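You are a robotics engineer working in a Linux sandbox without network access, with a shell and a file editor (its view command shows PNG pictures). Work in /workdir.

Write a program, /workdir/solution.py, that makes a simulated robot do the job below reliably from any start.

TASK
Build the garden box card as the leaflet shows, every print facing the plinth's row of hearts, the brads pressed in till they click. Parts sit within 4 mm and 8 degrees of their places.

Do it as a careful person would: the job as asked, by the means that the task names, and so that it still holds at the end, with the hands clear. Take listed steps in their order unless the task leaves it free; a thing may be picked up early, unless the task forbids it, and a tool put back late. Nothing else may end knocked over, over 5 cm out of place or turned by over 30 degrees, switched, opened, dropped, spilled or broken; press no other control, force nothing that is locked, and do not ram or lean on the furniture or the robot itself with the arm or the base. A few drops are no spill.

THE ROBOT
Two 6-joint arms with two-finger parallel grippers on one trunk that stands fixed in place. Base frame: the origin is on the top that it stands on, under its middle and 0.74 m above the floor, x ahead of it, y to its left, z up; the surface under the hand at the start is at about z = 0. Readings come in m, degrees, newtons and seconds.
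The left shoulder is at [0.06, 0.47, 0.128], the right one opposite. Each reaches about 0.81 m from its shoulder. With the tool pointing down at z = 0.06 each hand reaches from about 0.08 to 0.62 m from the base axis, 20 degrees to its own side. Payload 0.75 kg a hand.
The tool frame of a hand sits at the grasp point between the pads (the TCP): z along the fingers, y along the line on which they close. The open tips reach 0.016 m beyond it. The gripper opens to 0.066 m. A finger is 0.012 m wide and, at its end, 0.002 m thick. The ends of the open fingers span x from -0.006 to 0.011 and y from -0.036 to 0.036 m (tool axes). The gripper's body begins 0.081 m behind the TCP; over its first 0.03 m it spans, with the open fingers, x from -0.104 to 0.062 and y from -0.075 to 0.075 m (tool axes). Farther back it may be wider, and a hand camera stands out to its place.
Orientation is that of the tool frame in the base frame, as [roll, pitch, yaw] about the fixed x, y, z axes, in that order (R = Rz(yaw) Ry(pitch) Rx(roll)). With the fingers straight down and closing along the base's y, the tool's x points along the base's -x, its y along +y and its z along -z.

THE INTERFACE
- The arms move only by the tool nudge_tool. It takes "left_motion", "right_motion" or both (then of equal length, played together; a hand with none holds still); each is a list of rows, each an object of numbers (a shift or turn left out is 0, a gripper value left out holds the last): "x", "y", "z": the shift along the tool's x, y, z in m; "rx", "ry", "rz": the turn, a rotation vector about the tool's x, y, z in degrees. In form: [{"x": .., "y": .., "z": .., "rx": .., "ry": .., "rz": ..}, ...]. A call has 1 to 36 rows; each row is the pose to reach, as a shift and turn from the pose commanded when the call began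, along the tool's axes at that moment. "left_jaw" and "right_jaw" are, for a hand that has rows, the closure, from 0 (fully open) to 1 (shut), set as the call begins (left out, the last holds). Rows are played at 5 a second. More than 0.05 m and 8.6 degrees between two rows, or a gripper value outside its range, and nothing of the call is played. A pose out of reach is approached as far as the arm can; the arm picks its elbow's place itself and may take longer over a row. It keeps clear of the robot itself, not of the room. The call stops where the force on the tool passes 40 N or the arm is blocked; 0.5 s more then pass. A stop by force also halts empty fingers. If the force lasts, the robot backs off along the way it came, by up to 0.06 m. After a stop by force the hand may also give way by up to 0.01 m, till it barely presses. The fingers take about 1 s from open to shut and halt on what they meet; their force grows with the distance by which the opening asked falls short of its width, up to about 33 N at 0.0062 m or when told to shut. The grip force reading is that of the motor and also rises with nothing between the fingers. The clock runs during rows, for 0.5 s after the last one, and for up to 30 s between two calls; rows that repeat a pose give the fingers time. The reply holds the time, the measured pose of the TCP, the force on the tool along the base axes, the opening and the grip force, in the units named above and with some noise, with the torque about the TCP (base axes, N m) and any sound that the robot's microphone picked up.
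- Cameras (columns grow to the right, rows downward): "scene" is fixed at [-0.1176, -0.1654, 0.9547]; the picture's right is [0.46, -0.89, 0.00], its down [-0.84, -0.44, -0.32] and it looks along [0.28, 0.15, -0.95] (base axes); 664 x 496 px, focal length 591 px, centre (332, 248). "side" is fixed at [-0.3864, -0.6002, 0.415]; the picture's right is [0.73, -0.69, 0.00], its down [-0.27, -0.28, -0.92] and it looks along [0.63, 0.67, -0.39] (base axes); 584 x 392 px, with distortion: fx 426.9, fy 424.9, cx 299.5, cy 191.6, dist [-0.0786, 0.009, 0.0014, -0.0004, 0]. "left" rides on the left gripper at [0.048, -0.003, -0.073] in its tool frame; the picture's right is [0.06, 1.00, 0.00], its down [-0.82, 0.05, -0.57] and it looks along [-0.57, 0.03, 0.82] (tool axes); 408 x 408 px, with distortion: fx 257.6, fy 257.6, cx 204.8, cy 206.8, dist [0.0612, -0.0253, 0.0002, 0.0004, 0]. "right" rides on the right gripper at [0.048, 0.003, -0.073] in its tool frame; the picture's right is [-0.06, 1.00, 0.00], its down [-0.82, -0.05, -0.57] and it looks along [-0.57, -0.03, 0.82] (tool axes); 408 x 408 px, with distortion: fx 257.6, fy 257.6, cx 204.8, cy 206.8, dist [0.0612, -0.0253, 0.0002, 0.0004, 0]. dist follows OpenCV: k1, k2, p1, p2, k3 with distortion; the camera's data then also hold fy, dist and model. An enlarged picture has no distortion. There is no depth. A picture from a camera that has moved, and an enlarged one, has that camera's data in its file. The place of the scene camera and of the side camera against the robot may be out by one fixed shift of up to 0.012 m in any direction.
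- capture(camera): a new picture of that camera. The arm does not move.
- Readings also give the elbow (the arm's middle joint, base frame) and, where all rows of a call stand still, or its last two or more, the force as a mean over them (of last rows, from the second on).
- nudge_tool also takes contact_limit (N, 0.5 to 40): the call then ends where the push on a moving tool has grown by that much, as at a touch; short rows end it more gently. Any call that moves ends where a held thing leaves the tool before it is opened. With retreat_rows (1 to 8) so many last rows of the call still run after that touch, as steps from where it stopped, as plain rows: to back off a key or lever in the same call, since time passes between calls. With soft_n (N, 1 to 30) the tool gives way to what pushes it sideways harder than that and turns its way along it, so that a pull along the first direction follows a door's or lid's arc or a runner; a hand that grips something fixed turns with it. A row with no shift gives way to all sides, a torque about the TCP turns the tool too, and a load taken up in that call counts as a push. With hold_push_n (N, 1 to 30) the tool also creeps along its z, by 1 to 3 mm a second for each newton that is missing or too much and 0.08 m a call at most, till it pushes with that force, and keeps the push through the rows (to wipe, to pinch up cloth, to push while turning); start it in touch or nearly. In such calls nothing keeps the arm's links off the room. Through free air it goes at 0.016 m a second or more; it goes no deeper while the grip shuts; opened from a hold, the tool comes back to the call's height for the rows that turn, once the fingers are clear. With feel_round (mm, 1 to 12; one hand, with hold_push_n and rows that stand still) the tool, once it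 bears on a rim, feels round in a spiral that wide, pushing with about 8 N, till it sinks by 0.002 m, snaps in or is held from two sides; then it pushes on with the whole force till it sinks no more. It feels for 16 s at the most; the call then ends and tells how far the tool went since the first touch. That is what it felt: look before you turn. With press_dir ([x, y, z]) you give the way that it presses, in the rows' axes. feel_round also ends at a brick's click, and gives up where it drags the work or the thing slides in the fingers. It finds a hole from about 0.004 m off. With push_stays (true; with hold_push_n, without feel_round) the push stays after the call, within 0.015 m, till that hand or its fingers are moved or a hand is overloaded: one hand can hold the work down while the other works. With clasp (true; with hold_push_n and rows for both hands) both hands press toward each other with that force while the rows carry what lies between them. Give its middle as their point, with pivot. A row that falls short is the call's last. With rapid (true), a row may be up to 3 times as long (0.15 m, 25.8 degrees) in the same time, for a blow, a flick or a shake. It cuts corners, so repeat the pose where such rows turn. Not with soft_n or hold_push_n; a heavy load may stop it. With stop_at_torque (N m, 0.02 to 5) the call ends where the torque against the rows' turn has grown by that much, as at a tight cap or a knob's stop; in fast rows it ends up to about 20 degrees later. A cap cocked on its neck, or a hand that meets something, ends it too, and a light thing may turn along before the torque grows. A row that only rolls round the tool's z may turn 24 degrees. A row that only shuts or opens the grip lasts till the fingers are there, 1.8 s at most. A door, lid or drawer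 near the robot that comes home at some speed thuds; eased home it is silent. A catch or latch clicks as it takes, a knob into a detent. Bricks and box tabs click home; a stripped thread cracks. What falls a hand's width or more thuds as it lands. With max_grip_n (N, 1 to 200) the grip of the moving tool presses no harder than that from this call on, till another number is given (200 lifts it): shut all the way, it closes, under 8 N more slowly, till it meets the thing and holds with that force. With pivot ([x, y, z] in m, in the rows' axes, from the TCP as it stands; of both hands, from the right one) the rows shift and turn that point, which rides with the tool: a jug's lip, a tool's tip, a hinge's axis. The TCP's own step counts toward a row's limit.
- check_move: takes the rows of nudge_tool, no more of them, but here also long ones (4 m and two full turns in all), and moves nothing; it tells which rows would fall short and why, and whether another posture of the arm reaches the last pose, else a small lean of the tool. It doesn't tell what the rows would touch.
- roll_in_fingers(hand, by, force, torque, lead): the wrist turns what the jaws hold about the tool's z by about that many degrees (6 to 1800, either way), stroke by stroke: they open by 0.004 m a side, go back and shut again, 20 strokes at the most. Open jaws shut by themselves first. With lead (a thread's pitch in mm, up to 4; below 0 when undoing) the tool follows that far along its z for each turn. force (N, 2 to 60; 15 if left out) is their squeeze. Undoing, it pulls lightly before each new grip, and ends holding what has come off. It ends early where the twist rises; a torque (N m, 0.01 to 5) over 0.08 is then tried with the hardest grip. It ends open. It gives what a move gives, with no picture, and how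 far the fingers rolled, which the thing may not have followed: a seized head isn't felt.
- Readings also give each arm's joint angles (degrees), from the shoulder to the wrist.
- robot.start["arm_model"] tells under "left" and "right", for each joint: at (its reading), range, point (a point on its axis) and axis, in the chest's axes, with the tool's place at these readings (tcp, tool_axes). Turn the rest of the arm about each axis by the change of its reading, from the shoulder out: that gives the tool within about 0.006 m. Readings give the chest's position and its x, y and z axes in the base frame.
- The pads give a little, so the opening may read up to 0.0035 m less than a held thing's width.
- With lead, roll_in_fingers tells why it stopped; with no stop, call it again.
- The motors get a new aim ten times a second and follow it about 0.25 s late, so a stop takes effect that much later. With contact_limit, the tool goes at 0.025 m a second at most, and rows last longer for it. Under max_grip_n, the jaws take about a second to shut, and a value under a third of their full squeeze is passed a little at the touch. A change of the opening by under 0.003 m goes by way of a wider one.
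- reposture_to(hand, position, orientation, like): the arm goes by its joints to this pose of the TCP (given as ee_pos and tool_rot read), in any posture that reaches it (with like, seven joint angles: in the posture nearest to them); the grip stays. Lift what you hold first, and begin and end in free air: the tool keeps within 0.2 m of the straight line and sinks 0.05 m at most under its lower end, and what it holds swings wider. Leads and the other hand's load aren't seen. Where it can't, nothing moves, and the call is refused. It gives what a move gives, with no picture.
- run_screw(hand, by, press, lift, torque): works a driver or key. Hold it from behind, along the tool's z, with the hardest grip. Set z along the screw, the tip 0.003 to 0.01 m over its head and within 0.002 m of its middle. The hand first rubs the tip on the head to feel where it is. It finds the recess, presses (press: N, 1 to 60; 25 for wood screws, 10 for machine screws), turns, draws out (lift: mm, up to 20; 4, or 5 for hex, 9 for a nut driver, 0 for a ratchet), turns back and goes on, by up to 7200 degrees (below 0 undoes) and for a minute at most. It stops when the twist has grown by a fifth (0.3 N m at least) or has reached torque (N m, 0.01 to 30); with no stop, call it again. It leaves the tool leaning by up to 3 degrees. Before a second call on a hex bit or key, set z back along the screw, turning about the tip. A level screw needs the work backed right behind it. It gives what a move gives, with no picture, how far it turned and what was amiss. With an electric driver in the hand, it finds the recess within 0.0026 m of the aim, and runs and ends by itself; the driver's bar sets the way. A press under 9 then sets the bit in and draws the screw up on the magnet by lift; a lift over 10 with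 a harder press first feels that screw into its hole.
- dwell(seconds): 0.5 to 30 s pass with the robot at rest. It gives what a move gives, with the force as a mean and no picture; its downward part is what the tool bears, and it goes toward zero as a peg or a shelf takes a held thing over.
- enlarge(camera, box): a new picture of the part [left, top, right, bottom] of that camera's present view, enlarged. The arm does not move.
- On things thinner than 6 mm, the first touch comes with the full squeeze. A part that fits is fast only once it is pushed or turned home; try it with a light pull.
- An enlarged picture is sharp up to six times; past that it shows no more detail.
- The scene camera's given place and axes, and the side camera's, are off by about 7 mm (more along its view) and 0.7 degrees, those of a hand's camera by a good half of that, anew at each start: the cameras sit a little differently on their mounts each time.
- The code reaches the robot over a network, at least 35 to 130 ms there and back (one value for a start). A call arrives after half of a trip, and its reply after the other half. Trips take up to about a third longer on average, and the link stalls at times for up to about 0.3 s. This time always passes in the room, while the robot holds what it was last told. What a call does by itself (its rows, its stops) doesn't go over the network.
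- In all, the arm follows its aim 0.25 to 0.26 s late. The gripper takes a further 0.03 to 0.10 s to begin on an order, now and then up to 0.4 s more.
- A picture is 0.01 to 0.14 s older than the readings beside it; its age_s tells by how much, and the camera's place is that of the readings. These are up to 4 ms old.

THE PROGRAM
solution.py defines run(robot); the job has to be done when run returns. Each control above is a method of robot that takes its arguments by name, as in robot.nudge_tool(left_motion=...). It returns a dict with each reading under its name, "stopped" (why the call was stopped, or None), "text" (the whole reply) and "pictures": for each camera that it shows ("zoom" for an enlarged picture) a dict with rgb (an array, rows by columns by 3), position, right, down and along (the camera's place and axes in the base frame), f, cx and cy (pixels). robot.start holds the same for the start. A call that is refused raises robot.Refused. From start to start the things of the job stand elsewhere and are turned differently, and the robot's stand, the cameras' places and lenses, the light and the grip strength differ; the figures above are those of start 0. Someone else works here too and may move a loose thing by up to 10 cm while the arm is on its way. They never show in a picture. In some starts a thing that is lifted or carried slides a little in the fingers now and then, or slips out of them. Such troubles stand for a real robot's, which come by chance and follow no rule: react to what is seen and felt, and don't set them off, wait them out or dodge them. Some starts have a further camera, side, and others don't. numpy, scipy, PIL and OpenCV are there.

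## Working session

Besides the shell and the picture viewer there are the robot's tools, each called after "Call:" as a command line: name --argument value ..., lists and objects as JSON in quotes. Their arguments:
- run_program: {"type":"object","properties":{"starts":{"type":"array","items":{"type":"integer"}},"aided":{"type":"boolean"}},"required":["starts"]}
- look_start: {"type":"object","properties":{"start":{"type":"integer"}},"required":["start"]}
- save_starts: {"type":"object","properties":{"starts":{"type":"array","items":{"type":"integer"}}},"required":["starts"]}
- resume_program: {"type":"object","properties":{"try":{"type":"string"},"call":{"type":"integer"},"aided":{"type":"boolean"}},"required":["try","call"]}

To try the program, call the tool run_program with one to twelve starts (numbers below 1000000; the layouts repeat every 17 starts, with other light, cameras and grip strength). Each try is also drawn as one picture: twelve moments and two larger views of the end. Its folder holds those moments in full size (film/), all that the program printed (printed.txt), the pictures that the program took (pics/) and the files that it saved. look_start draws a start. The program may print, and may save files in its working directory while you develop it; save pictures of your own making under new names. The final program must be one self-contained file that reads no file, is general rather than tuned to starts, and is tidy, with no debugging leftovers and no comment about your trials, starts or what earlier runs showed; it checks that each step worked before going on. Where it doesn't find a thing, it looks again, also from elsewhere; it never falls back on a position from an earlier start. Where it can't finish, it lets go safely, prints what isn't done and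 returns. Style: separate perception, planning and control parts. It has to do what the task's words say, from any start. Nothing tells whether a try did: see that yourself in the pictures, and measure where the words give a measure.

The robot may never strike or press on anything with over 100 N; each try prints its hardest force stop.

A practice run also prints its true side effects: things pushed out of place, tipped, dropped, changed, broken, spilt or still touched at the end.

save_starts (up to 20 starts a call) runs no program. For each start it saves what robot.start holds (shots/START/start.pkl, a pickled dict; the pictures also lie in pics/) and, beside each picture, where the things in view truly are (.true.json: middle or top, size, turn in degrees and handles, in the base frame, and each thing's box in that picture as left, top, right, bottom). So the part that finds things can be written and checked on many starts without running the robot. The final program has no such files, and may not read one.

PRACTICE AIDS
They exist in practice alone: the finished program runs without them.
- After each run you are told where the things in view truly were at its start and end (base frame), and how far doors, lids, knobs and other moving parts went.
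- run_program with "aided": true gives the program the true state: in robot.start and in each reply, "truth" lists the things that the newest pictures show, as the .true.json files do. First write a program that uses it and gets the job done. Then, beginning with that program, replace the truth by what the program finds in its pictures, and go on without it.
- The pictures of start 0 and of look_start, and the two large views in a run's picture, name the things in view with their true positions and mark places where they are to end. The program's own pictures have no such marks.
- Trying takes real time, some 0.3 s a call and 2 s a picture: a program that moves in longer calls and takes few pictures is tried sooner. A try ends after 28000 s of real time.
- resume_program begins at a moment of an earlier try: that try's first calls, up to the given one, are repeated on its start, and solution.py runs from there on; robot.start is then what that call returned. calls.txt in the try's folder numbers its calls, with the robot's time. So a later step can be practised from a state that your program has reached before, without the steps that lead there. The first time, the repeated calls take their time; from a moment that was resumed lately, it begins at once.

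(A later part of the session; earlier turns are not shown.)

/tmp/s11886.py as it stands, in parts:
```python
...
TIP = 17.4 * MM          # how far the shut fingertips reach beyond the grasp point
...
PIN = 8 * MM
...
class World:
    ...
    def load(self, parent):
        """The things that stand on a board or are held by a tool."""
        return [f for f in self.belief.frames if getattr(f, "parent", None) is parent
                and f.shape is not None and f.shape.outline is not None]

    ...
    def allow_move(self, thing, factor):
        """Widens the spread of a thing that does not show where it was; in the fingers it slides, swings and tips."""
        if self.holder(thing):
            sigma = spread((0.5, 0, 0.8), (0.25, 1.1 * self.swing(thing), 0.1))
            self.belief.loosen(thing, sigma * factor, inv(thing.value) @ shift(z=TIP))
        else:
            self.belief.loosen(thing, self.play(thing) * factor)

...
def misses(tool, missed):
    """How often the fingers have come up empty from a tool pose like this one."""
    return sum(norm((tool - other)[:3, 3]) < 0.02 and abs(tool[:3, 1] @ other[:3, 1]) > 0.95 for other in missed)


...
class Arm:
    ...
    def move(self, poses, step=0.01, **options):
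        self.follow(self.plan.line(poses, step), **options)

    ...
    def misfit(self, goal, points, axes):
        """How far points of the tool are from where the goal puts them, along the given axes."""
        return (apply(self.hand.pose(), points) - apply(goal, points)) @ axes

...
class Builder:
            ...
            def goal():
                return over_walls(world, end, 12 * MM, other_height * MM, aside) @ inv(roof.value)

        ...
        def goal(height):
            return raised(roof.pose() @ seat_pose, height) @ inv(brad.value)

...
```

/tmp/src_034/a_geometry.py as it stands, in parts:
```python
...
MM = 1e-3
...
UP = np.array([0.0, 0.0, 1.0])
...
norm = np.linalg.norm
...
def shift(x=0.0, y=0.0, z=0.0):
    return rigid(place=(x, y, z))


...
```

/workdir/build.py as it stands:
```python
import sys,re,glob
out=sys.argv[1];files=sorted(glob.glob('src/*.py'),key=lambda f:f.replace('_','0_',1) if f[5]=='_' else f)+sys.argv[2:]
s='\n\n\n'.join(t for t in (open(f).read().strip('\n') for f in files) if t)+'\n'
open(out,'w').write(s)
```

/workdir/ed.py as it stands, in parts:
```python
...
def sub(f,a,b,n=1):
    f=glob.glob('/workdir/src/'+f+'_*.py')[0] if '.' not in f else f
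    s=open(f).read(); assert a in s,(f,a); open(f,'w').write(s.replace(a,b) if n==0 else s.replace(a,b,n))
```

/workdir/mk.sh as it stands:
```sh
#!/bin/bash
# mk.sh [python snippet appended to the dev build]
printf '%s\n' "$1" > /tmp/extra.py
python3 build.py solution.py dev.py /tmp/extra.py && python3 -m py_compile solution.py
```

```bash
cd /workdir && cat ed.py && grep -n "def sink\|\.sink(\|\.push(" src/*.py && grep -n "^PIN\|PIN =" src/*.py && grep -n "def misses" -A8 src/*.py && grep -n "def strain\|def mean_strain" -A10 src/f_plan.py && sed -n 1,60p src/f_plan.py
```

```text
import glob
def sub(f,a,b,n=1):
    f=glob.glob('/workdir/src/'+f+'_*.py')[0] if '.' not in f else f
    s=open(f).read(); assert a in s,(f,a); open(f,'w').write(s.replace(a,b) if n==0 else s.replace(a,b,n))
src/g_control.py:164:    def sink(self, goal, tolerance):
src/h_job.py:339:            arm.sink(plinth.pose() @ grip, 0.5 * MM)
src/h_job.py:452:        arm.push(self.card_goal(card, max(plan.early - 1 * MM, 6 * MM), *aside))
src/h_job.py:454:            arm.push(self.card_goal(card, plan.early or -1 * MM, *aside))
src/b_models.py:208:PIN = 8 * MM
src/f2_grips.py:11:def misses(tool, missed):
src/f2_grips.py-12-    """How often the fingers have come up empty from a tool pose like this one."""
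src/f2_grips.py-13-    return sum(norm((tool - other)[:3, 3]) < 0.02 and abs(tool[:3, 1] @ other[:3, 1]) > 0.95 for other in missed)
src/f2_grips.py-14-
src/f2_grips.py-15-
src/f2_grips.py-16-def edge_points(things):
src/f2_grips.py-17-    return np.vstack([apply(thing.pose(), thing.shape.rows[:, :3]) for thing in things] + [-UP])
src/f2_grips.py-18-
src/f2_grips.py-19-
114:    def mean_strain(self, postures):
115-        return np.mean([self.strain(angles) for angles in postures])
116-
117:    def strain(self, angles):
118-        """How awkward a posture is: nearly stretched, tightly folded, or close to a wrist limit."""
119-        degrees = np.degrees(angles)
120-        return (max(0, 65 - degrees[2]) / 12) ** 2 + (max(0, degrees[2] - 135) / 8) ** 2 \
121-            + (max(0, 30 - degrees[4]) / 10) ** 2 + (max(0, degrees[4] - 105) / 10) ** 2 \
122-            + (max(0, abs(degrees[3]) - 70) / 30) ** 2 + (max(0, abs(degrees[5]) - 130) / 25) ** 2
123-
124-    def line(self, poses, step, start=None, leeway=LEEWAY):
125-        """Postures along straight lines through the poses, at most `step` apart."""
126-        path = [self.hand.angles if start is None else start]
127-        here = self.hand.pose(path[0])
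def hull_points(corners, spacing=12 * MM):
    """Points along all short connections of a convex piece's corners."""
    points = [corners]
    for a, b in itertools.combinations(corners, 2):
        if np.isclose(a, b, atol=11 * MM).sum() >= 2 or abs(a[2] - b[2]) > 40 * MM > 2 * norm((a - b)[:2]) - 25 * MM:
            points.append(np.linspace(a, b, int(norm(b - a) / spacing) + 2)[1:-1])
    return np.vstack(points)


def tool_axes(yaw, tilt=0.0):
    """A tool that points down with its camera side toward `yaw`, and leans that way by `tilt`."""
    return turn(z=yaw) @ turn(x=np.pi) @ turn(y=-tilt)


def at_tips(pose):
    """The tool pose that puts the middle of the fingertips at the given pose."""
    return pose @ shift(x=-3 * MM, z=-TIP)


class Boxes:
    """Boxes, each given as a pose with the lowest and the highest corner in it."""

    def __init__(self, boxes):
        into = np.array([inv(pose) for pose, _, _ in boxes])
        low, high = (np.array([box[k] for box in boxes], float) for k in (1, 2))
        self.turns, self.shifts = into[:, :3, :3].transpose(0, 2, 1), (into[:, :3, 3] - (low + high) / 2)[:, None]
        self.halves = ((high - low) / 2)[:, None]

    def distances(self, points):
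        outside = abs(points @ self.turns + self.shifts) - self.halves
        return (norm(np.maximum(outside, 0), axis=2) + np.minimum(outside.max(2), 0)).min(0)


class Obstacles(Boxes):
    """Boxes that one arm has to keep away from, and the points of that arm that are tested."""

    def __init__(self, world, hand, gap=None, ignore=(), other_angles=None, alone=False):
        self.hand = hand
        other = next(h for h in world.hands.values() if h is not hand)
        own_load = world.load(hand.tool)
        other_pose = raised(other.pose(other_angles), 10 if alone else 0)
        boxes = [(np.eye(4), (-1, -1, -1), (1, 1, 0)),                          # table
                 (shift(z=0.08) @ turn(y=-16 * DEG), (-0.2, -0.024, 0), (0.022, 0.024, 0.6)),     # leaning post
                 (np.eye(4), (-0.4, -0.1, 0.48), (-0.02, 0.1, 0.8)),            # the head on it
                 (np.eye(4), (-0.036, -0.036, 0), (0.036, 0.036, 0.1))]
        for yaw in np.arange(8) * np.pi / 8:                     # its foot, with the margin that the robot keeps
            boxes.append((turn(z=yaw), (-0.056, -0.011, 0), (0.056, 0.011, 0.05)))
        for h in (hand, other):                                  # the arms' feet
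            x, y, _ = h.kinematics.points[1]
            for yaw in (0, 45 * DEG):
                boxes.append((flat(x, y, 0, yaw), (-0.1, -0.04, 0), (0.1, 0.04, 0.02)))
                boxes.append((flat(x, y, 0, yaw), (-0.04, -0.1, 0), (0.04, 0.1, 0.02)))
            boxes.append((shift(x, y), (-0.06, -0.06, 0), (0.06, 0.06, 0.16)))
            boxes.append((shift(0.37, 0.57 * h.sign), (-0.125, -0.125, 0), (0.125, 0.125, 0.06)))    # a tray
        boxes += [(shift(*spot), np.full(3, -11 * MM), np.full(3, 11 * MM)) for spot in world.spots]
        for thing in world.belief.frames:
            shape = getattr(thing, "shape", None)
            if shape is not None and shape.outline is not None and thing not in own_load and thing not in ignore:
                pose = other_pose @ thing.value if thing.parent is other.tool else thing.pose()
                boxes.append((pose, *shape.bounds()))
```

```bash
cd /workdir && grep -n "STOPPED\|SHORT\|BACKOFF\|bradplan\|LOST\|== brad" runs/034_start90/log.txt | cut -c1-330; python3 - <<'E'
import pickle,numpy as np
f=open('/workdir/runs/034_start90/joints.pkl','rb');R=[]
while True:
    try:R.append(pickle.load(f))
    except EOFError:break
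for r in R:
    if r['call']>560 and r['side']=='right' and np.degrees(r['q'][2])>125: print(r['call'],np.degrees(r['q']).round())
E
```

```text
519: 559 == brad 1 sim 889 real 1787
523: 564   bradplan right grip [ 0. -0. -1.] [ 0. -1.  0.] at [197.4 -116.7 7.9] axis [0. 0. 1.] hole 45 spin 0 0.7s
559: 596 == brad 2 sim 955 real 1903
565: 603   bradplan right grip [-0.17 -0.   -0.98] [ 0. -1.  0.] at [299.9 -194.5 7.8] axis [ 0.01 -0.01  1.  ] hole 0 spin -19 1.2s
603: 636 == brad 3 sim 1031 real 2046
604: 638 STOPPED stopped in row 19 (right hand): the arm was blocked (arm near the robot's body); the commanded pose is now the measured one
605: 638 BACKOFF right False []
611: 647   bradplan right grip [ 0.57 -0.   -0.82] [ 0. -1.  0.] at [195.4 -428.8 7.3] axis [-0.   -0.01  1.  ] hole -45 spin 119 0.8s
612: 648 SHORT right hand out of reach, approached as far as the arm can: row 15 (row 15: the arm would meet the robot's body; short by 0.009 m and 0.0 degrees)
613: 648 BACKOFF right False []
619: 657   bradplan right grip [ 0.57 -0.   -0.82] [ 0. -1.  0.] at [195.5 -428.7 7.3] axis [-0.   -0.01  1.  ] hole -45 spin 119 1.2s
620: 659 SHORT right hand out of reach, approached as far as the arm can: row 3 (row 3: the arm would meet the robot's body; short by 0.004 m and 0.0 degrees)
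621: 659 BACKOFF right False []
627: 668   bradplan right grip [ 0.57 -0.   -0.82] [ 0. -1.  0.] at [195.7 -428.6 7.4] axis [-0.01 -0.01  1.  ] hole -45 spin 119 1.6s
628: 669 SHORT right hand out of reach, approached as far as the arm can: row 15 (row 15: the arm would meet the robot's body; short by 0.009 m and 0.0 degrees)
629: 669 BACKOFF right False []
635: 678   bradplan right grip [ 0.34 -0.   -0.94] [ 0. -1.  0.] at [195.6 -428.8 7.5] axis [ 0. -0.  1.] hole -45 spin 140 1.5s
598 [ 60.  -4. 126. -22.  49.  77.]
640 [ 88. -20. 135. -20.  94.  41.]
641 [ 88. -23. 134. -20.  96.  40.]
644 [ 56. -24. 148. -21.  76.  76.]
646 [-35. -23. 141.  19.  85. -69.]
650 [ 36.  -8. 136. -12.  85. -12.]
651 [ 37. -10. 135. -11.  88. -13.]
654 [ 56. -23. 148. -21.  75.  76.]
656 [-35. -23. 141.  19.  85. -69.]
658 [ 49. -18. 141. -20.  87. -27.]
661 [ 50. -18. 142. -20.  85. -26.]
662 [ 50. -20. 141. -20.  88. -27.]
665 [ 56. -23. 148. -21.  75.  76.]
667 [-36. -23. 142.  19.  85. -69.]
671 [ 37.  -8. 136. -12.  85. -11.]
672 [ 37.  -9. 136. -12.  87. -11.]
675 [ 56. -23. 148. -22.  76.  77.]
677 [-35. -23. 141.  19.  85. -69.]
679 [  5. -16. 145.   8.  71.  23.]
680 [  5. -15. 144.   9.  71.  22.]
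682 [  4. -14. 146.   8.  68.  22.]
684 [  4. -13. 146.   9.  67.  22.]
685 [  4. -10. 148.   9.  63.  21.]
688 [  4. -13. 147.   9.  66.  21.]
689 [  4. -14. 146.   9.  68.  22.]
```

```bash
cd /workdir && PYTHONPATH=. python3 - <<'E'
from ed import sub
sub('g','''    def sink(self, goal, tolerance):''','''    def insert(self, goal):
        """Goes down into a round hole. If it is held back and gives way to one side, it steers against that."""
        aside = np.zeros(2)
        for _ in range(3):
            self.move([shift(*aside) @ goal], 1.5 * MM, touching=True)
            *drift, high = self.misfit(goal, (0, 0, TIP), np.eye(3))
            if high < 2.5 * MM or norm(drift) < 1 * MM:
                return
            aside -= np.clip(drift, -2 * MM, 2 * MM)

    def sink(self, goal, tolerance):''')
sub('h','''        for _ in range(6):
            arm.move([goal(PIN + 5 * MM)], 3 * MM, touching=True)''','''        for _ in range(8):
            arm.move([goal(PIN + 5 * MM)], 3 * MM, touching=True)''')
sub('h','''            arm.move([goal(2 * MM)], 1.5 * MM, touching=True)
''','''            arm.insert(goal(2 * MM))
''')
sub('h','''-PIN * UP)[2] < -2.5 * MM:
                break
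''','''-PIN * UP)[2] < -2.5 * MM:
                break
            world.allow_move(roof, 3)      # it may have swayed with the pin, and spring back
''')
sub('f3','+ 2 * misses(tool, self.missed)','+ 4 * misses(tool, self.missed)')
sub('h','for _ in range(9):','for _ in range(12):')
E
grep -n "^def apply" -A4 src/a_geometry.py; grep -n "^def shift" -A4 src/a_geometry.py
./mk.sh "RESUME=('/workdir/runs/034_start87','ck_brad_1.pkl')"
```

```text
87:def apply(pose, points):
88-    return np.asarray(points, float) @ pose[:3, :3].T + pose[:3, 3]
89-
90-
91-def raised(pose, height):
61:def shift(x=0.0, y=0.0, z=0.0):
62-    return rigid(place=(x, y, z))
63-
64-
65-def turn(x=0.0, y=0.0, z=0.0):
```

Call:
resume_program --try "034_start87" --call 505

```text
start 87: the program ran to its end; ended at 1086 s after 119 calls; force stops 0; side effects: none; picture: runs/035_start87/film.png
truly, at the start (base frame, m): slotted plinth middle [0.202, 0.071, 0.009], turned -27.0 degrees; sky panel middle [0.169, 0.311, 0.065], turned -86.0 degrees; tree cut-out middle [0.254, -0.205, 0.057], turned -90.0 degrees; cloud cut-out middle [0.254, -0.275, 0.058], turned -90.0 degrees; sun cut-out middle [0.254, -0.135, 0.062], turned -90.0 degrees; hill strip middle [0.129, 0.308, 0.038], turned -86.0 degrees; pink flower cut-out middle [0.2, -0.231, 0.041], turned -90.0 degrees; orange flower cut-out middle [0.2, -0.283, 0.044], turned -90.0 degrees; butterfly cut-out middle [0.2, -0.179, 0.047], turned -90.0 degrees; red flower cut-out middle [0.2, -0.127, 0.039], turned -90.0 degrees; meadow strip middle [0.087, 0.305, 0.028], turned -86.0 degrees; hello banner middle [0.045, 0.302, 0.022], turned -86.0 degrees; dotted side wall middle [0.212, 0.314, 0.071], turned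 -86.0 degrees; dotted side wall middle [0.254, 0.317, 0.071], turned -86.0 degrees; roof strip middle [0.114, -0.205, 0.03], turned -90.0 degrees; pink brad middle [0.082, -0.068, 0.009], turned 167.0 degrees
truly, at the end (base frame, m): slotted plinth middle [0.184, 0.056, 0.009], turned -90.0 degrees; sky panel middle [0.239, 0.056, 0.063], turned -90.0 degrees; tree cut-out middle [0.216, 0.1, 0.055], turned -90.0 degrees; cloud cut-out middle [0.217, 0.056, 0.056], turned -90.0 degrees; sun cut-out middle [0.217, 0.012, 0.06], turned -90.0 degrees; hill strip middle [0.195, 0.056, 0.036], turned -90.0 degrees; pink flower cut-out middle [0.173, 0.108, 0.039], turned -90.0 degrees; orange flower cut-out middle [0.173, 0.073, 0.042], turned -90.0 degrees; butterfly cut-out middle [0.173, 0.04, 0.045], turned -90.0 degrees; red flower cut-out middle [0.173, 0.006, 0.037], turned -90.0 degrees; meadow strip middle [0.151, 0.056, 0.026], turned -90.0 degrees; hello banner middle [0.129, 0.057, 0.02], turned -90.0 degrees; dotted side wall middle [0.184, 0.13, 0.069], turned 180.0 degrees; dotted side wall middle [0.184, -0.018, 0.069], turned 0.0 degrees; roof strip middle [0.184, 0.056, 0.128], turned -90.0 degrees; pink brad middle [0.184, 0.101, 0.131], turned 137.0 degrees
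end 624 1086 374
```

```bash
cd /workdir && grep -v "  see" runs/035_start87/log.txt | cut -c1-200 | head -90; grep "see.*-> roof" runs/035_start87/log.txt | cut -c1-160 | head -20
```

```text
 505 == brad 1 sim 0 real 0
 509   sight right [85.1 -64.1 11.0] {0: (0, 0.953), 44: (160, 0.913), 90: (230, 0.859), 180: (0, 0.832)}
 512   sight right [85.1 -64.1 11.0] {0: (0, 0.971), 44: (260, 0.928), 90: (320, 0.872), 180: (0, 0.827)}
 512   bradplan left grip [ 0. -0. -1.] [ 0. -1.  0.] at [81.9 -66.5 7.7] axis [0.01 0.   1.  ] hole -45 spin 59 0.0s
 519   settle left 1 [-0.1 2.0 -3.4] -> [0.7 0.4 0.7]
 524   settle left 4 [-0.0 0.3 1.3] -> [-0.6 -0.9 2.3]
 526   gap left [0.0] [16.2] 33.0
 527   touch left err [-0.1 0.9 -5.8] F [-0.9, -0.6, -1.9] gap 0.0162
 535   touch left err [0.2 0.7 -0.7] F [0.4, -0.5, 2.2] gap 0.0162
 538   settle left 1 [0.8 0.7 0.9] -> [-0.2 0.5 -1.6]
 539   touch left err [0.1 0.3 0.2] F [1.0, 0.0, 1.0] gap 0.0162
 541 SOUND heard: snap
 541   touch left err [0.6 -0.1 -0.0] F [1.8, -4.3, 1.0] gap 0.0162
 542   offset roof [0.2 -0.3 -0.0 0.8 -0.1 0.3]
 542   settle left 0 [0.2 0.0 0.0] -> [0.2 0.0 0.0]
 543   gap left [25.0] [25.4] 0.1
 544   touch left err [-0.2 -0.2 1.4] F [-0.5, -1.1, -1.8] gap 0.0254
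 546   offset roof [0.5 -0.4 -0.0 0.8 -0.1 0.2]
 546   state plinth [185.6 57.0 17.2] -90.6 left [ 2.3  0.4  0.1 -5.3 -2.2  1.4] [-0.1 0.1 0.1 0.0 0.0 -0.0] right [-0.2  0.  -0.3 -0.6  0.9 -1.8] [0.4 -0.4 0.6 0.1 -0.0 -0.0]
 546 == brad 2 sim 924 real 135
 549   sight right [343.5 -207.8 11.0] {0: (0, 0.964), 44: (230, 0.914), 180: (0, 0.828), 90: (180, 0.818)}
 551   sight right [343.5 -207.8 11.0] {0: (0, 0.949), 44: (330, 0.906), 90: (270, 0.842), 180: (0, 0.814)}
 551   bradplan right grip [ 0. -0. -1.] [ 0. -1.  0.] at [331.9 -211.7 7.7] axis [-0.  0.  1.] hole 45 spin 0 0.2s
 556   settle right 0 [-2.0 -0.8 -1.5] -> [-2.0 -0.8 -1.5]
 558   settle right 1 [-1.2 -0.2 1.3] -> [-0.3 0.6 0.8]
 560   gap right [0.0] [16.2] 33.2
 561   touch right err [0.8 -0.2 -1.4] F [0.7, 0.9, -2.9] gap 0.0162
 568   touch right err [0.9 0.1 2.3] F [0.8, 4.6, 1.3] gap 0.0162
 571   settle right 2 [0.8 -1.0 6.3] -> [0.5 0.3 -0.5]
 572   touch right err [-0.1 -0.6 0.0] F [1.6, 5.5, 2.0] gap 0.0162
 574   touch right err [0.8 0.5 1.7] F [0.5, 0.5, 2.3] gap 0.0162
 575 SOUND heard: snap
 575   touch right err [0.9 -1.1 2.2] F [0.3, -1.7, 5.0] gap 0.0162
 576   offset roof [-0.3 -1.0 -0.1 0.4 -0.1 -0.1]
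 576   settle right 0 [-0.3 0.0 0.0] -> [-0.3 0.0 0.0]
 577   gap right [25.0] [25.1] 0.1
 578   touch right err [-0.3 -2.5 -4.9] F [0.6, 0.7, -1.6] gap 0.0251
 580   offset roof [0.7 -1.0 -0.1 0.4 -0.1 -0.2]
 580   state plinth [185.5 57.0 17.3] -90.6 left [ 2.3  0.4  0.  -5.3 -2.1  1.4] [0.3 0.1 0.2 -0.2 -0.1 -0.0] right [-0.2 -0.  -0.3 -0.6  0.9 -1.8] [-0.3 -0.4 -0.2 0.0 -0.0 -0.0]
 580 == brad 3 sim 986 real 235
 583   sight right [-34.5 -87.1 11.0] {0: (0, 0.968), 44: (200, 0.937), 90: (240, 0.93), 180: (0, 0.819)}
 585   sight right [-34.5 -87.1 11.0] {0: (0, 0.977), 44: (270, 0.927), 90: (330, 0.861), 180: (0, 0.834)}
 585   bradplan right grip [ 0.34 -0.   -0.94] [ 0. -1.  0.] at [-33.8 -88.7 7.1] axis [0. 0. 1.] hole 0 spin 119 1.6s
 591   settle right 1 [-0.3 -0.1 -3.1] -> [0.8 -0.3 0.1]
 593   settle right 1 [0.2 -1.4 -0.5] -> [-1.0 0.2 0.3]
 595   gap right [0.0] [16.2] 33.2
 596   touch right err [-1.5 -2.1 -2.0] F [-0.6, 0.1, -2.4] gap 0.0162
 603   touch right err [2.6 0.6 -4.2] F [-0.1, 6.3, 0.8] gap 0.0162
 606   settle right 2 [2.5 0.2 -1.0] -> [0.4 0.3 -1.7]
 607   touch right err [1.0 -0.7 0.7] F [-0.3, 3.8, 1.6] gap 0.0162
 609   touch right err [1.7 0.5 1.5] F [-0.8, -4.4, 0.1] gap 0.0162
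 610 SOUND heard: snap
 610   touch right err [1.4 0.6 1.9] F [1.0, 5.9, 2.7] gap 0.0162
 611   offset roof [-1.4 -1.0 -0.0 0.4 -0.1 -0.2]
 613   settle right 2 [-1.4 -0.0 -0.0] -> [-0.4 0.1 0.2]
 614   gap right [25.0] [25.1] 0.2
 615   touch right err [0.8 0.0 0.6] F [0.0, 0.9, -2.1] gap 0.0251
 617   offset roof [0.1 -0.9 -0.0 0.4 -0.1 -0.3]
 617   state plinth [185.3 56.8 17.5] -90.7 left [ 2.3  0.4  0.  -5.3 -2.1  1.4] [0.6 0.2 0.2 -0.1 -0.0 -0.0] right [-0.2 -0.  -0.3 -0.6  0.9 -1.8] [0.5 -0.3 -0.2 0.0 0.1 0.1]
 617 == checking the card sim 1060 real 350
 623   offset banner [-0.1 0.4 -0.1 0.1 -0.2 0.1]
 623   offset meadow [0.1 0.5 0.7 -0.9 -0.0 0.2]
 623   offset hill [0.1 -0.5 0.1 -0.6 -0.1 0.1]
 623   offset sky [-0.3 -1.1 0.0 -0.4 -0.2 0.0]
 623   offset left wall [-0.1 -0.4 0.1 -0.1 0.1 0.1]
 623   offset right wall [0.1 -0.4 -0.0 -0.1 -0.0 -0.1]
 623   offset red flower [-0.9 0.9 0.6 -1.1 -0.5 -0.2]
 623   offset butterfly [-0.2 0.1 0.1 -0.0 -0.1 0.0]
 623   offset pink flower [-0.1 0.1 0.3 0.0 0.2 -0.3]
 623   offset orange flower [0.3 -0.2 0.0 -0.0 -0.4 -0.1]
 623   offset sun [0.0 -0.8 0.3 0.2 -0.1 0.1]
 623   offset tree [-0.2 0.6 0.3 2.4 0.1 -0.0]
 623   offset cloud [0.2 -0.3 -0.1 0.2 0.0 -0.0]
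 623   offset roof [0.7 -0.4 0.3 0.7 -0.0 -0.2]
 623   state plinth [185.3 56.8 17.5] -90.7 left [ 2.3  0.4  0.  -5.3 -2.1  1.3] [-0.0 -0.0 0.0 -0.0 -0.0 0.0] right [-0.2 -0.  -0.3 -0.6  0.9 -1.8] [-0.1 -0.1 0.0 0.1 0.1 0.0]
 623 == clearing the hands sim 1081 real 371
 624   state plinth [185.3 56.8 17.5] -90.7 left [ 2.3  0.4  0.  -5.3 -2.1  1.3] [-0.0 -0.0 0.0 -0.0 -0.0 0.0] right [-0.2 -0.  -0.3 -0.6  0.9 -1.8] [-0.0 -0.0 0.0 0.0 0.0 0.0]
 530   see 9 right -> roof OK roo149:0.98 rel [0.6 -0.0 0.2 0.1 0.0 0.0] own [0.5 0.0 0.0 0.1 0.0 0.0] 0.1s
 534   see 10 left -> roof OK roo65:0.88 rel [-0.3 0.4 0.3 -0.1 -0.1 -0.1] own [-0.1 0.0 -0.0 -0.1 -0.0 -0.1] 0.3s
 537   see 12 right -> roof OK roo68:0.96 rel [-0.2 1.0 0.6 0.0 0.1 -0.1] own [0.0 0.0 0.0 -0.0 0.0 0.0] 0.3s
 540   see 14 right -> roof OK roo54:0.94 rel [0.2 0.1 -0.0 -0.0 0.0 0.1] own [0.2 0.1 -0.0 -0.0 0.0 0.1] 0.3s
 542   see 19 right -> roof FAIL roo121:0.65 bra10:1.00 rel [0.0 -0.0 -0.0 -0.0 -0.0 0.0] own [0.0 0.0 0.0 -0.0 0.0 -0.0] 0.1s
 546   see 23 right -> roof OK roo141:0.91 bra94:0.97 rel [0.5 -0.1 0.1 0.0 -0.0 -0.0] own [0.5 -0.1 0.0 0.0 -0.0 -0.0] 0.1s
 564   see 30 left -> roof OK roo134:0.95 bra94:0.95 rel [0.7 0.0 -0.0 -0.1 0.0 -0.0] own [0.7 -0.0 -0.0 -0.1 0.0 -0.0] 0.1s
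 567   see 31 right -> roof OK roo86:0.99 bra94:1.00 rel [0.6 -0.8 -0.4 -0.1 -0.1 -0.1] own [0.1 -0.0 -0.0 -0.0 -0.0 -0.0] 0.4s
 569   see 33 left -> roof OK roo82:0.84 rel [-0.0 0.1 -0.1 -0.1 0.0 0.0] own [-0.1 0.0 -0.1 -0.1 0.0 0.0] 0.4s
 573   see 35 left -> roof OK roo62:0.89 rel [-0.7 -0.4 -0.0 -0.1 -0.0 -0.3] own [-0.7 -0.4 -0.0 -0.0 -0.0 -0.3] 0.4s
 576   see 42 left -> roof OK roo111:0.94 bra94:0.93 bra9:1.00 rel [-0.3 -0.0 -0.0 -0.0 -0.0 -0.0] own [-0.3 -0.0 0.0 -0.0 -0.0 -0.0] 0.1s
 580   see 46 left -> roof OK roo134:0.86 bra94:0.98 bra86:0.83 rel [0.7 0.0 -0.0 -0.0 -0.0 -0.0] own [0.7 0.0 0.0 -0.0 -0.0 -0.0] 0.2s
 599   see 53 left -> roof OK roo144:0.91 bra94:0.97 bra89:0.63 rel [0.6 -0.0 0.0 0.0 0.0 -0.0] own [0.6 -0.0 0.0 0.0 -0.0 -0.0] 0.2s
 602   see 54 right -> roof OK roo86:0.97 bra86:0.92 rel [1.6 -0.7 -0.4 -0.0 -0.1 0.1] own [0.2 0.0 -0.0 -0.0 -0.0 0.0] 0.3s
 604   see 56 left -> roof OK roo67:0.55 bra65:0.57 bra89:0.84 rel [-0.1 0.1 -0.2 -0.0 0.0 0.0] own [-0.2 -0.0 -0.0 -0.0 0.0 0.0] 0.4s
 608   see 58 left -> roof OK roo59:0.71 bra64:0.75 bra65:0.92 rel [-0.6 -0.1 -0.0 -0.0 0.0 0.0] own [-0.6 -0.1 -0.0 -0.0 0.0 0.0] 0.4s
 611   see 63 left -> roof OK roo117:0.91 bra94:0.95 bra54:0.76 bra28:0.93 rel [-1.4 0.0 0.0 -0.0 -0.0 -0.0] own [-1.4 0.0 0.0 -0.0 -0.0 -0.0] 0.2s
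 617   see 67 left -> roof OK roo134:0.87 bra94:0.96 bra89:0.78 bra94:0.95 rel [0.1 0.1 -0.0 0.0 -0.0 -0.0] own [0.1 0.1 -0.0 0.0 -0.0 -0.0] 0.1s
 620   see 71 left -> roof OK roo132:0.98 bra94:0.89 bra94:0.72 bra94:0.82 rel [0.7 0.2 -0.1 0.1 -0.0 -0.0] own [0.7 0.2 -0.1 0.1 -0.0 -0.0] 0.2s
 623   see 75 right -> roof OK roo129:0.95 bra94:0.87 bra94:0.90 bra94:0.82 rel [0.7 0.0 -0.0 0.0 0.0 0.1] own [0.7 0.0 -0.0 0.0 0.0 0.0] 0.1s
```

```bash
cd /workdir && ./mk.sh "RESUME=('/workdir/runs/034_start87','ck_brad_1.pkl')
_ins = Arm.insert
OFFS = {'brad 1': (0, -0.0022), 'brad 2': (0, 0.0022), 'brad 3': (0.002, 0)}
def ins(s, goal):
    o = OFFS.pop(Dev.step, None)
    if o:
        goal = shift(*o) @ goal; s.settle(raised(goal, PIN + 1 * MM), (.4, .4, 1.5)); say('OFFSET', o)
    _ins(s, goal)
Arm.insert = ins
"
```

```text
(no output)
```

Call:
resume_program --try "034_start87" --call 505

```text
start 87: the program ran to its end; ended at 1479 s after 247 calls; force stops 0; side effects: none; picture: runs/036_start87/film.png
truly, at the start (base frame, m): slotted plinth middle [0.202, 0.071, 0.009], turned -27.0 degrees; sky panel middle [0.169, 0.311, 0.065], turned -86.0 degrees; tree cut-out middle [0.254, -0.205, 0.057], turned -90.0 degrees; cloud cut-out middle [0.254, -0.275, 0.058], turned -90.0 degrees; sun cut-out middle [0.254, -0.135, 0.062], turned -90.0 degrees; hill strip middle [0.129, 0.308, 0.038], turned -86.0 degrees; pink flower cut-out middle [0.2, -0.231, 0.041], turned -90.0 degrees; orange flower cut-out middle [0.2, -0.283, 0.044], turned -90.0 degrees; butterfly cut-out middle [0.2, -0.179, 0.047], turned -90.0 degrees; red flower cut-out middle [0.2, -0.127, 0.039], turned -90.0 degrees; meadow strip middle [0.087, 0.305, 0.028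], turned -86.0 degrees; hello banner middle [0.045, 0.302, 0.022], turned -86.0 degrees; dotted side wall middle [0.212, 0.314, 0.071], turned -86.0 degrees; dotted side wall middle [0.254, 0.317, 0.071], turned -86.0 degrees; roof strip middle [0.114, -0.205, 0.03], turned -90.0 degrees; pink brad middle [0.082, -0.068, 0.009], turned 167.0 degrees
truly, at the end (base frame, m): slotted plinth middle [0.184, 0.056, 0.009], turned -90.0 degrees; sky panel middle [0.239, 0.056, 0.063], turned -90.0 degrees; tree cut-out middle [0.216, 0.1, 0.055], turned -90.0 degrees; cloud cut-out middle [0.217, 0.056, 0.056], turned -90.0 degrees; sun cut-out middle [0.217, 0.012, 0.06], turned -90.0 degrees; hill strip middle [0.195, 0.056, 0.036], turned -90.0 degrees; pink flower cut-out middle [0.173, 0.108, 0.039], turned -90.0 degrees; orange flower cut-out middle [0.173, 0.073, 0.042], turned -90.0 degrees; butterfly cut-out middle [0.173, 0.04, 0.045], turned -90.0 degrees; red flower cut-out middle [0.173, 0.006, 0.037], turned -90.0 degrees; meadow strip middle [0.151, 0.056, 0.026], turned -90.0 degrees; hello banner middle [0.129, 0.057, 0.02], turned -90.0 degrees; dotted side wall middle [0.184, 0.133, 0.069], turned 180.0 degrees; dotted side wall middle [0.184, -0.015, 0.069], turned 0.0 degrees; roof strip middle [0.184, 0.06, 0.128], turned -90.0 degrees; pink brad middle [0.184, 0.105, 0.131], turned 136.0 degrees
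FAILED brad 3 Lost('the roof is not where it was')
end 752 1479 1052
```

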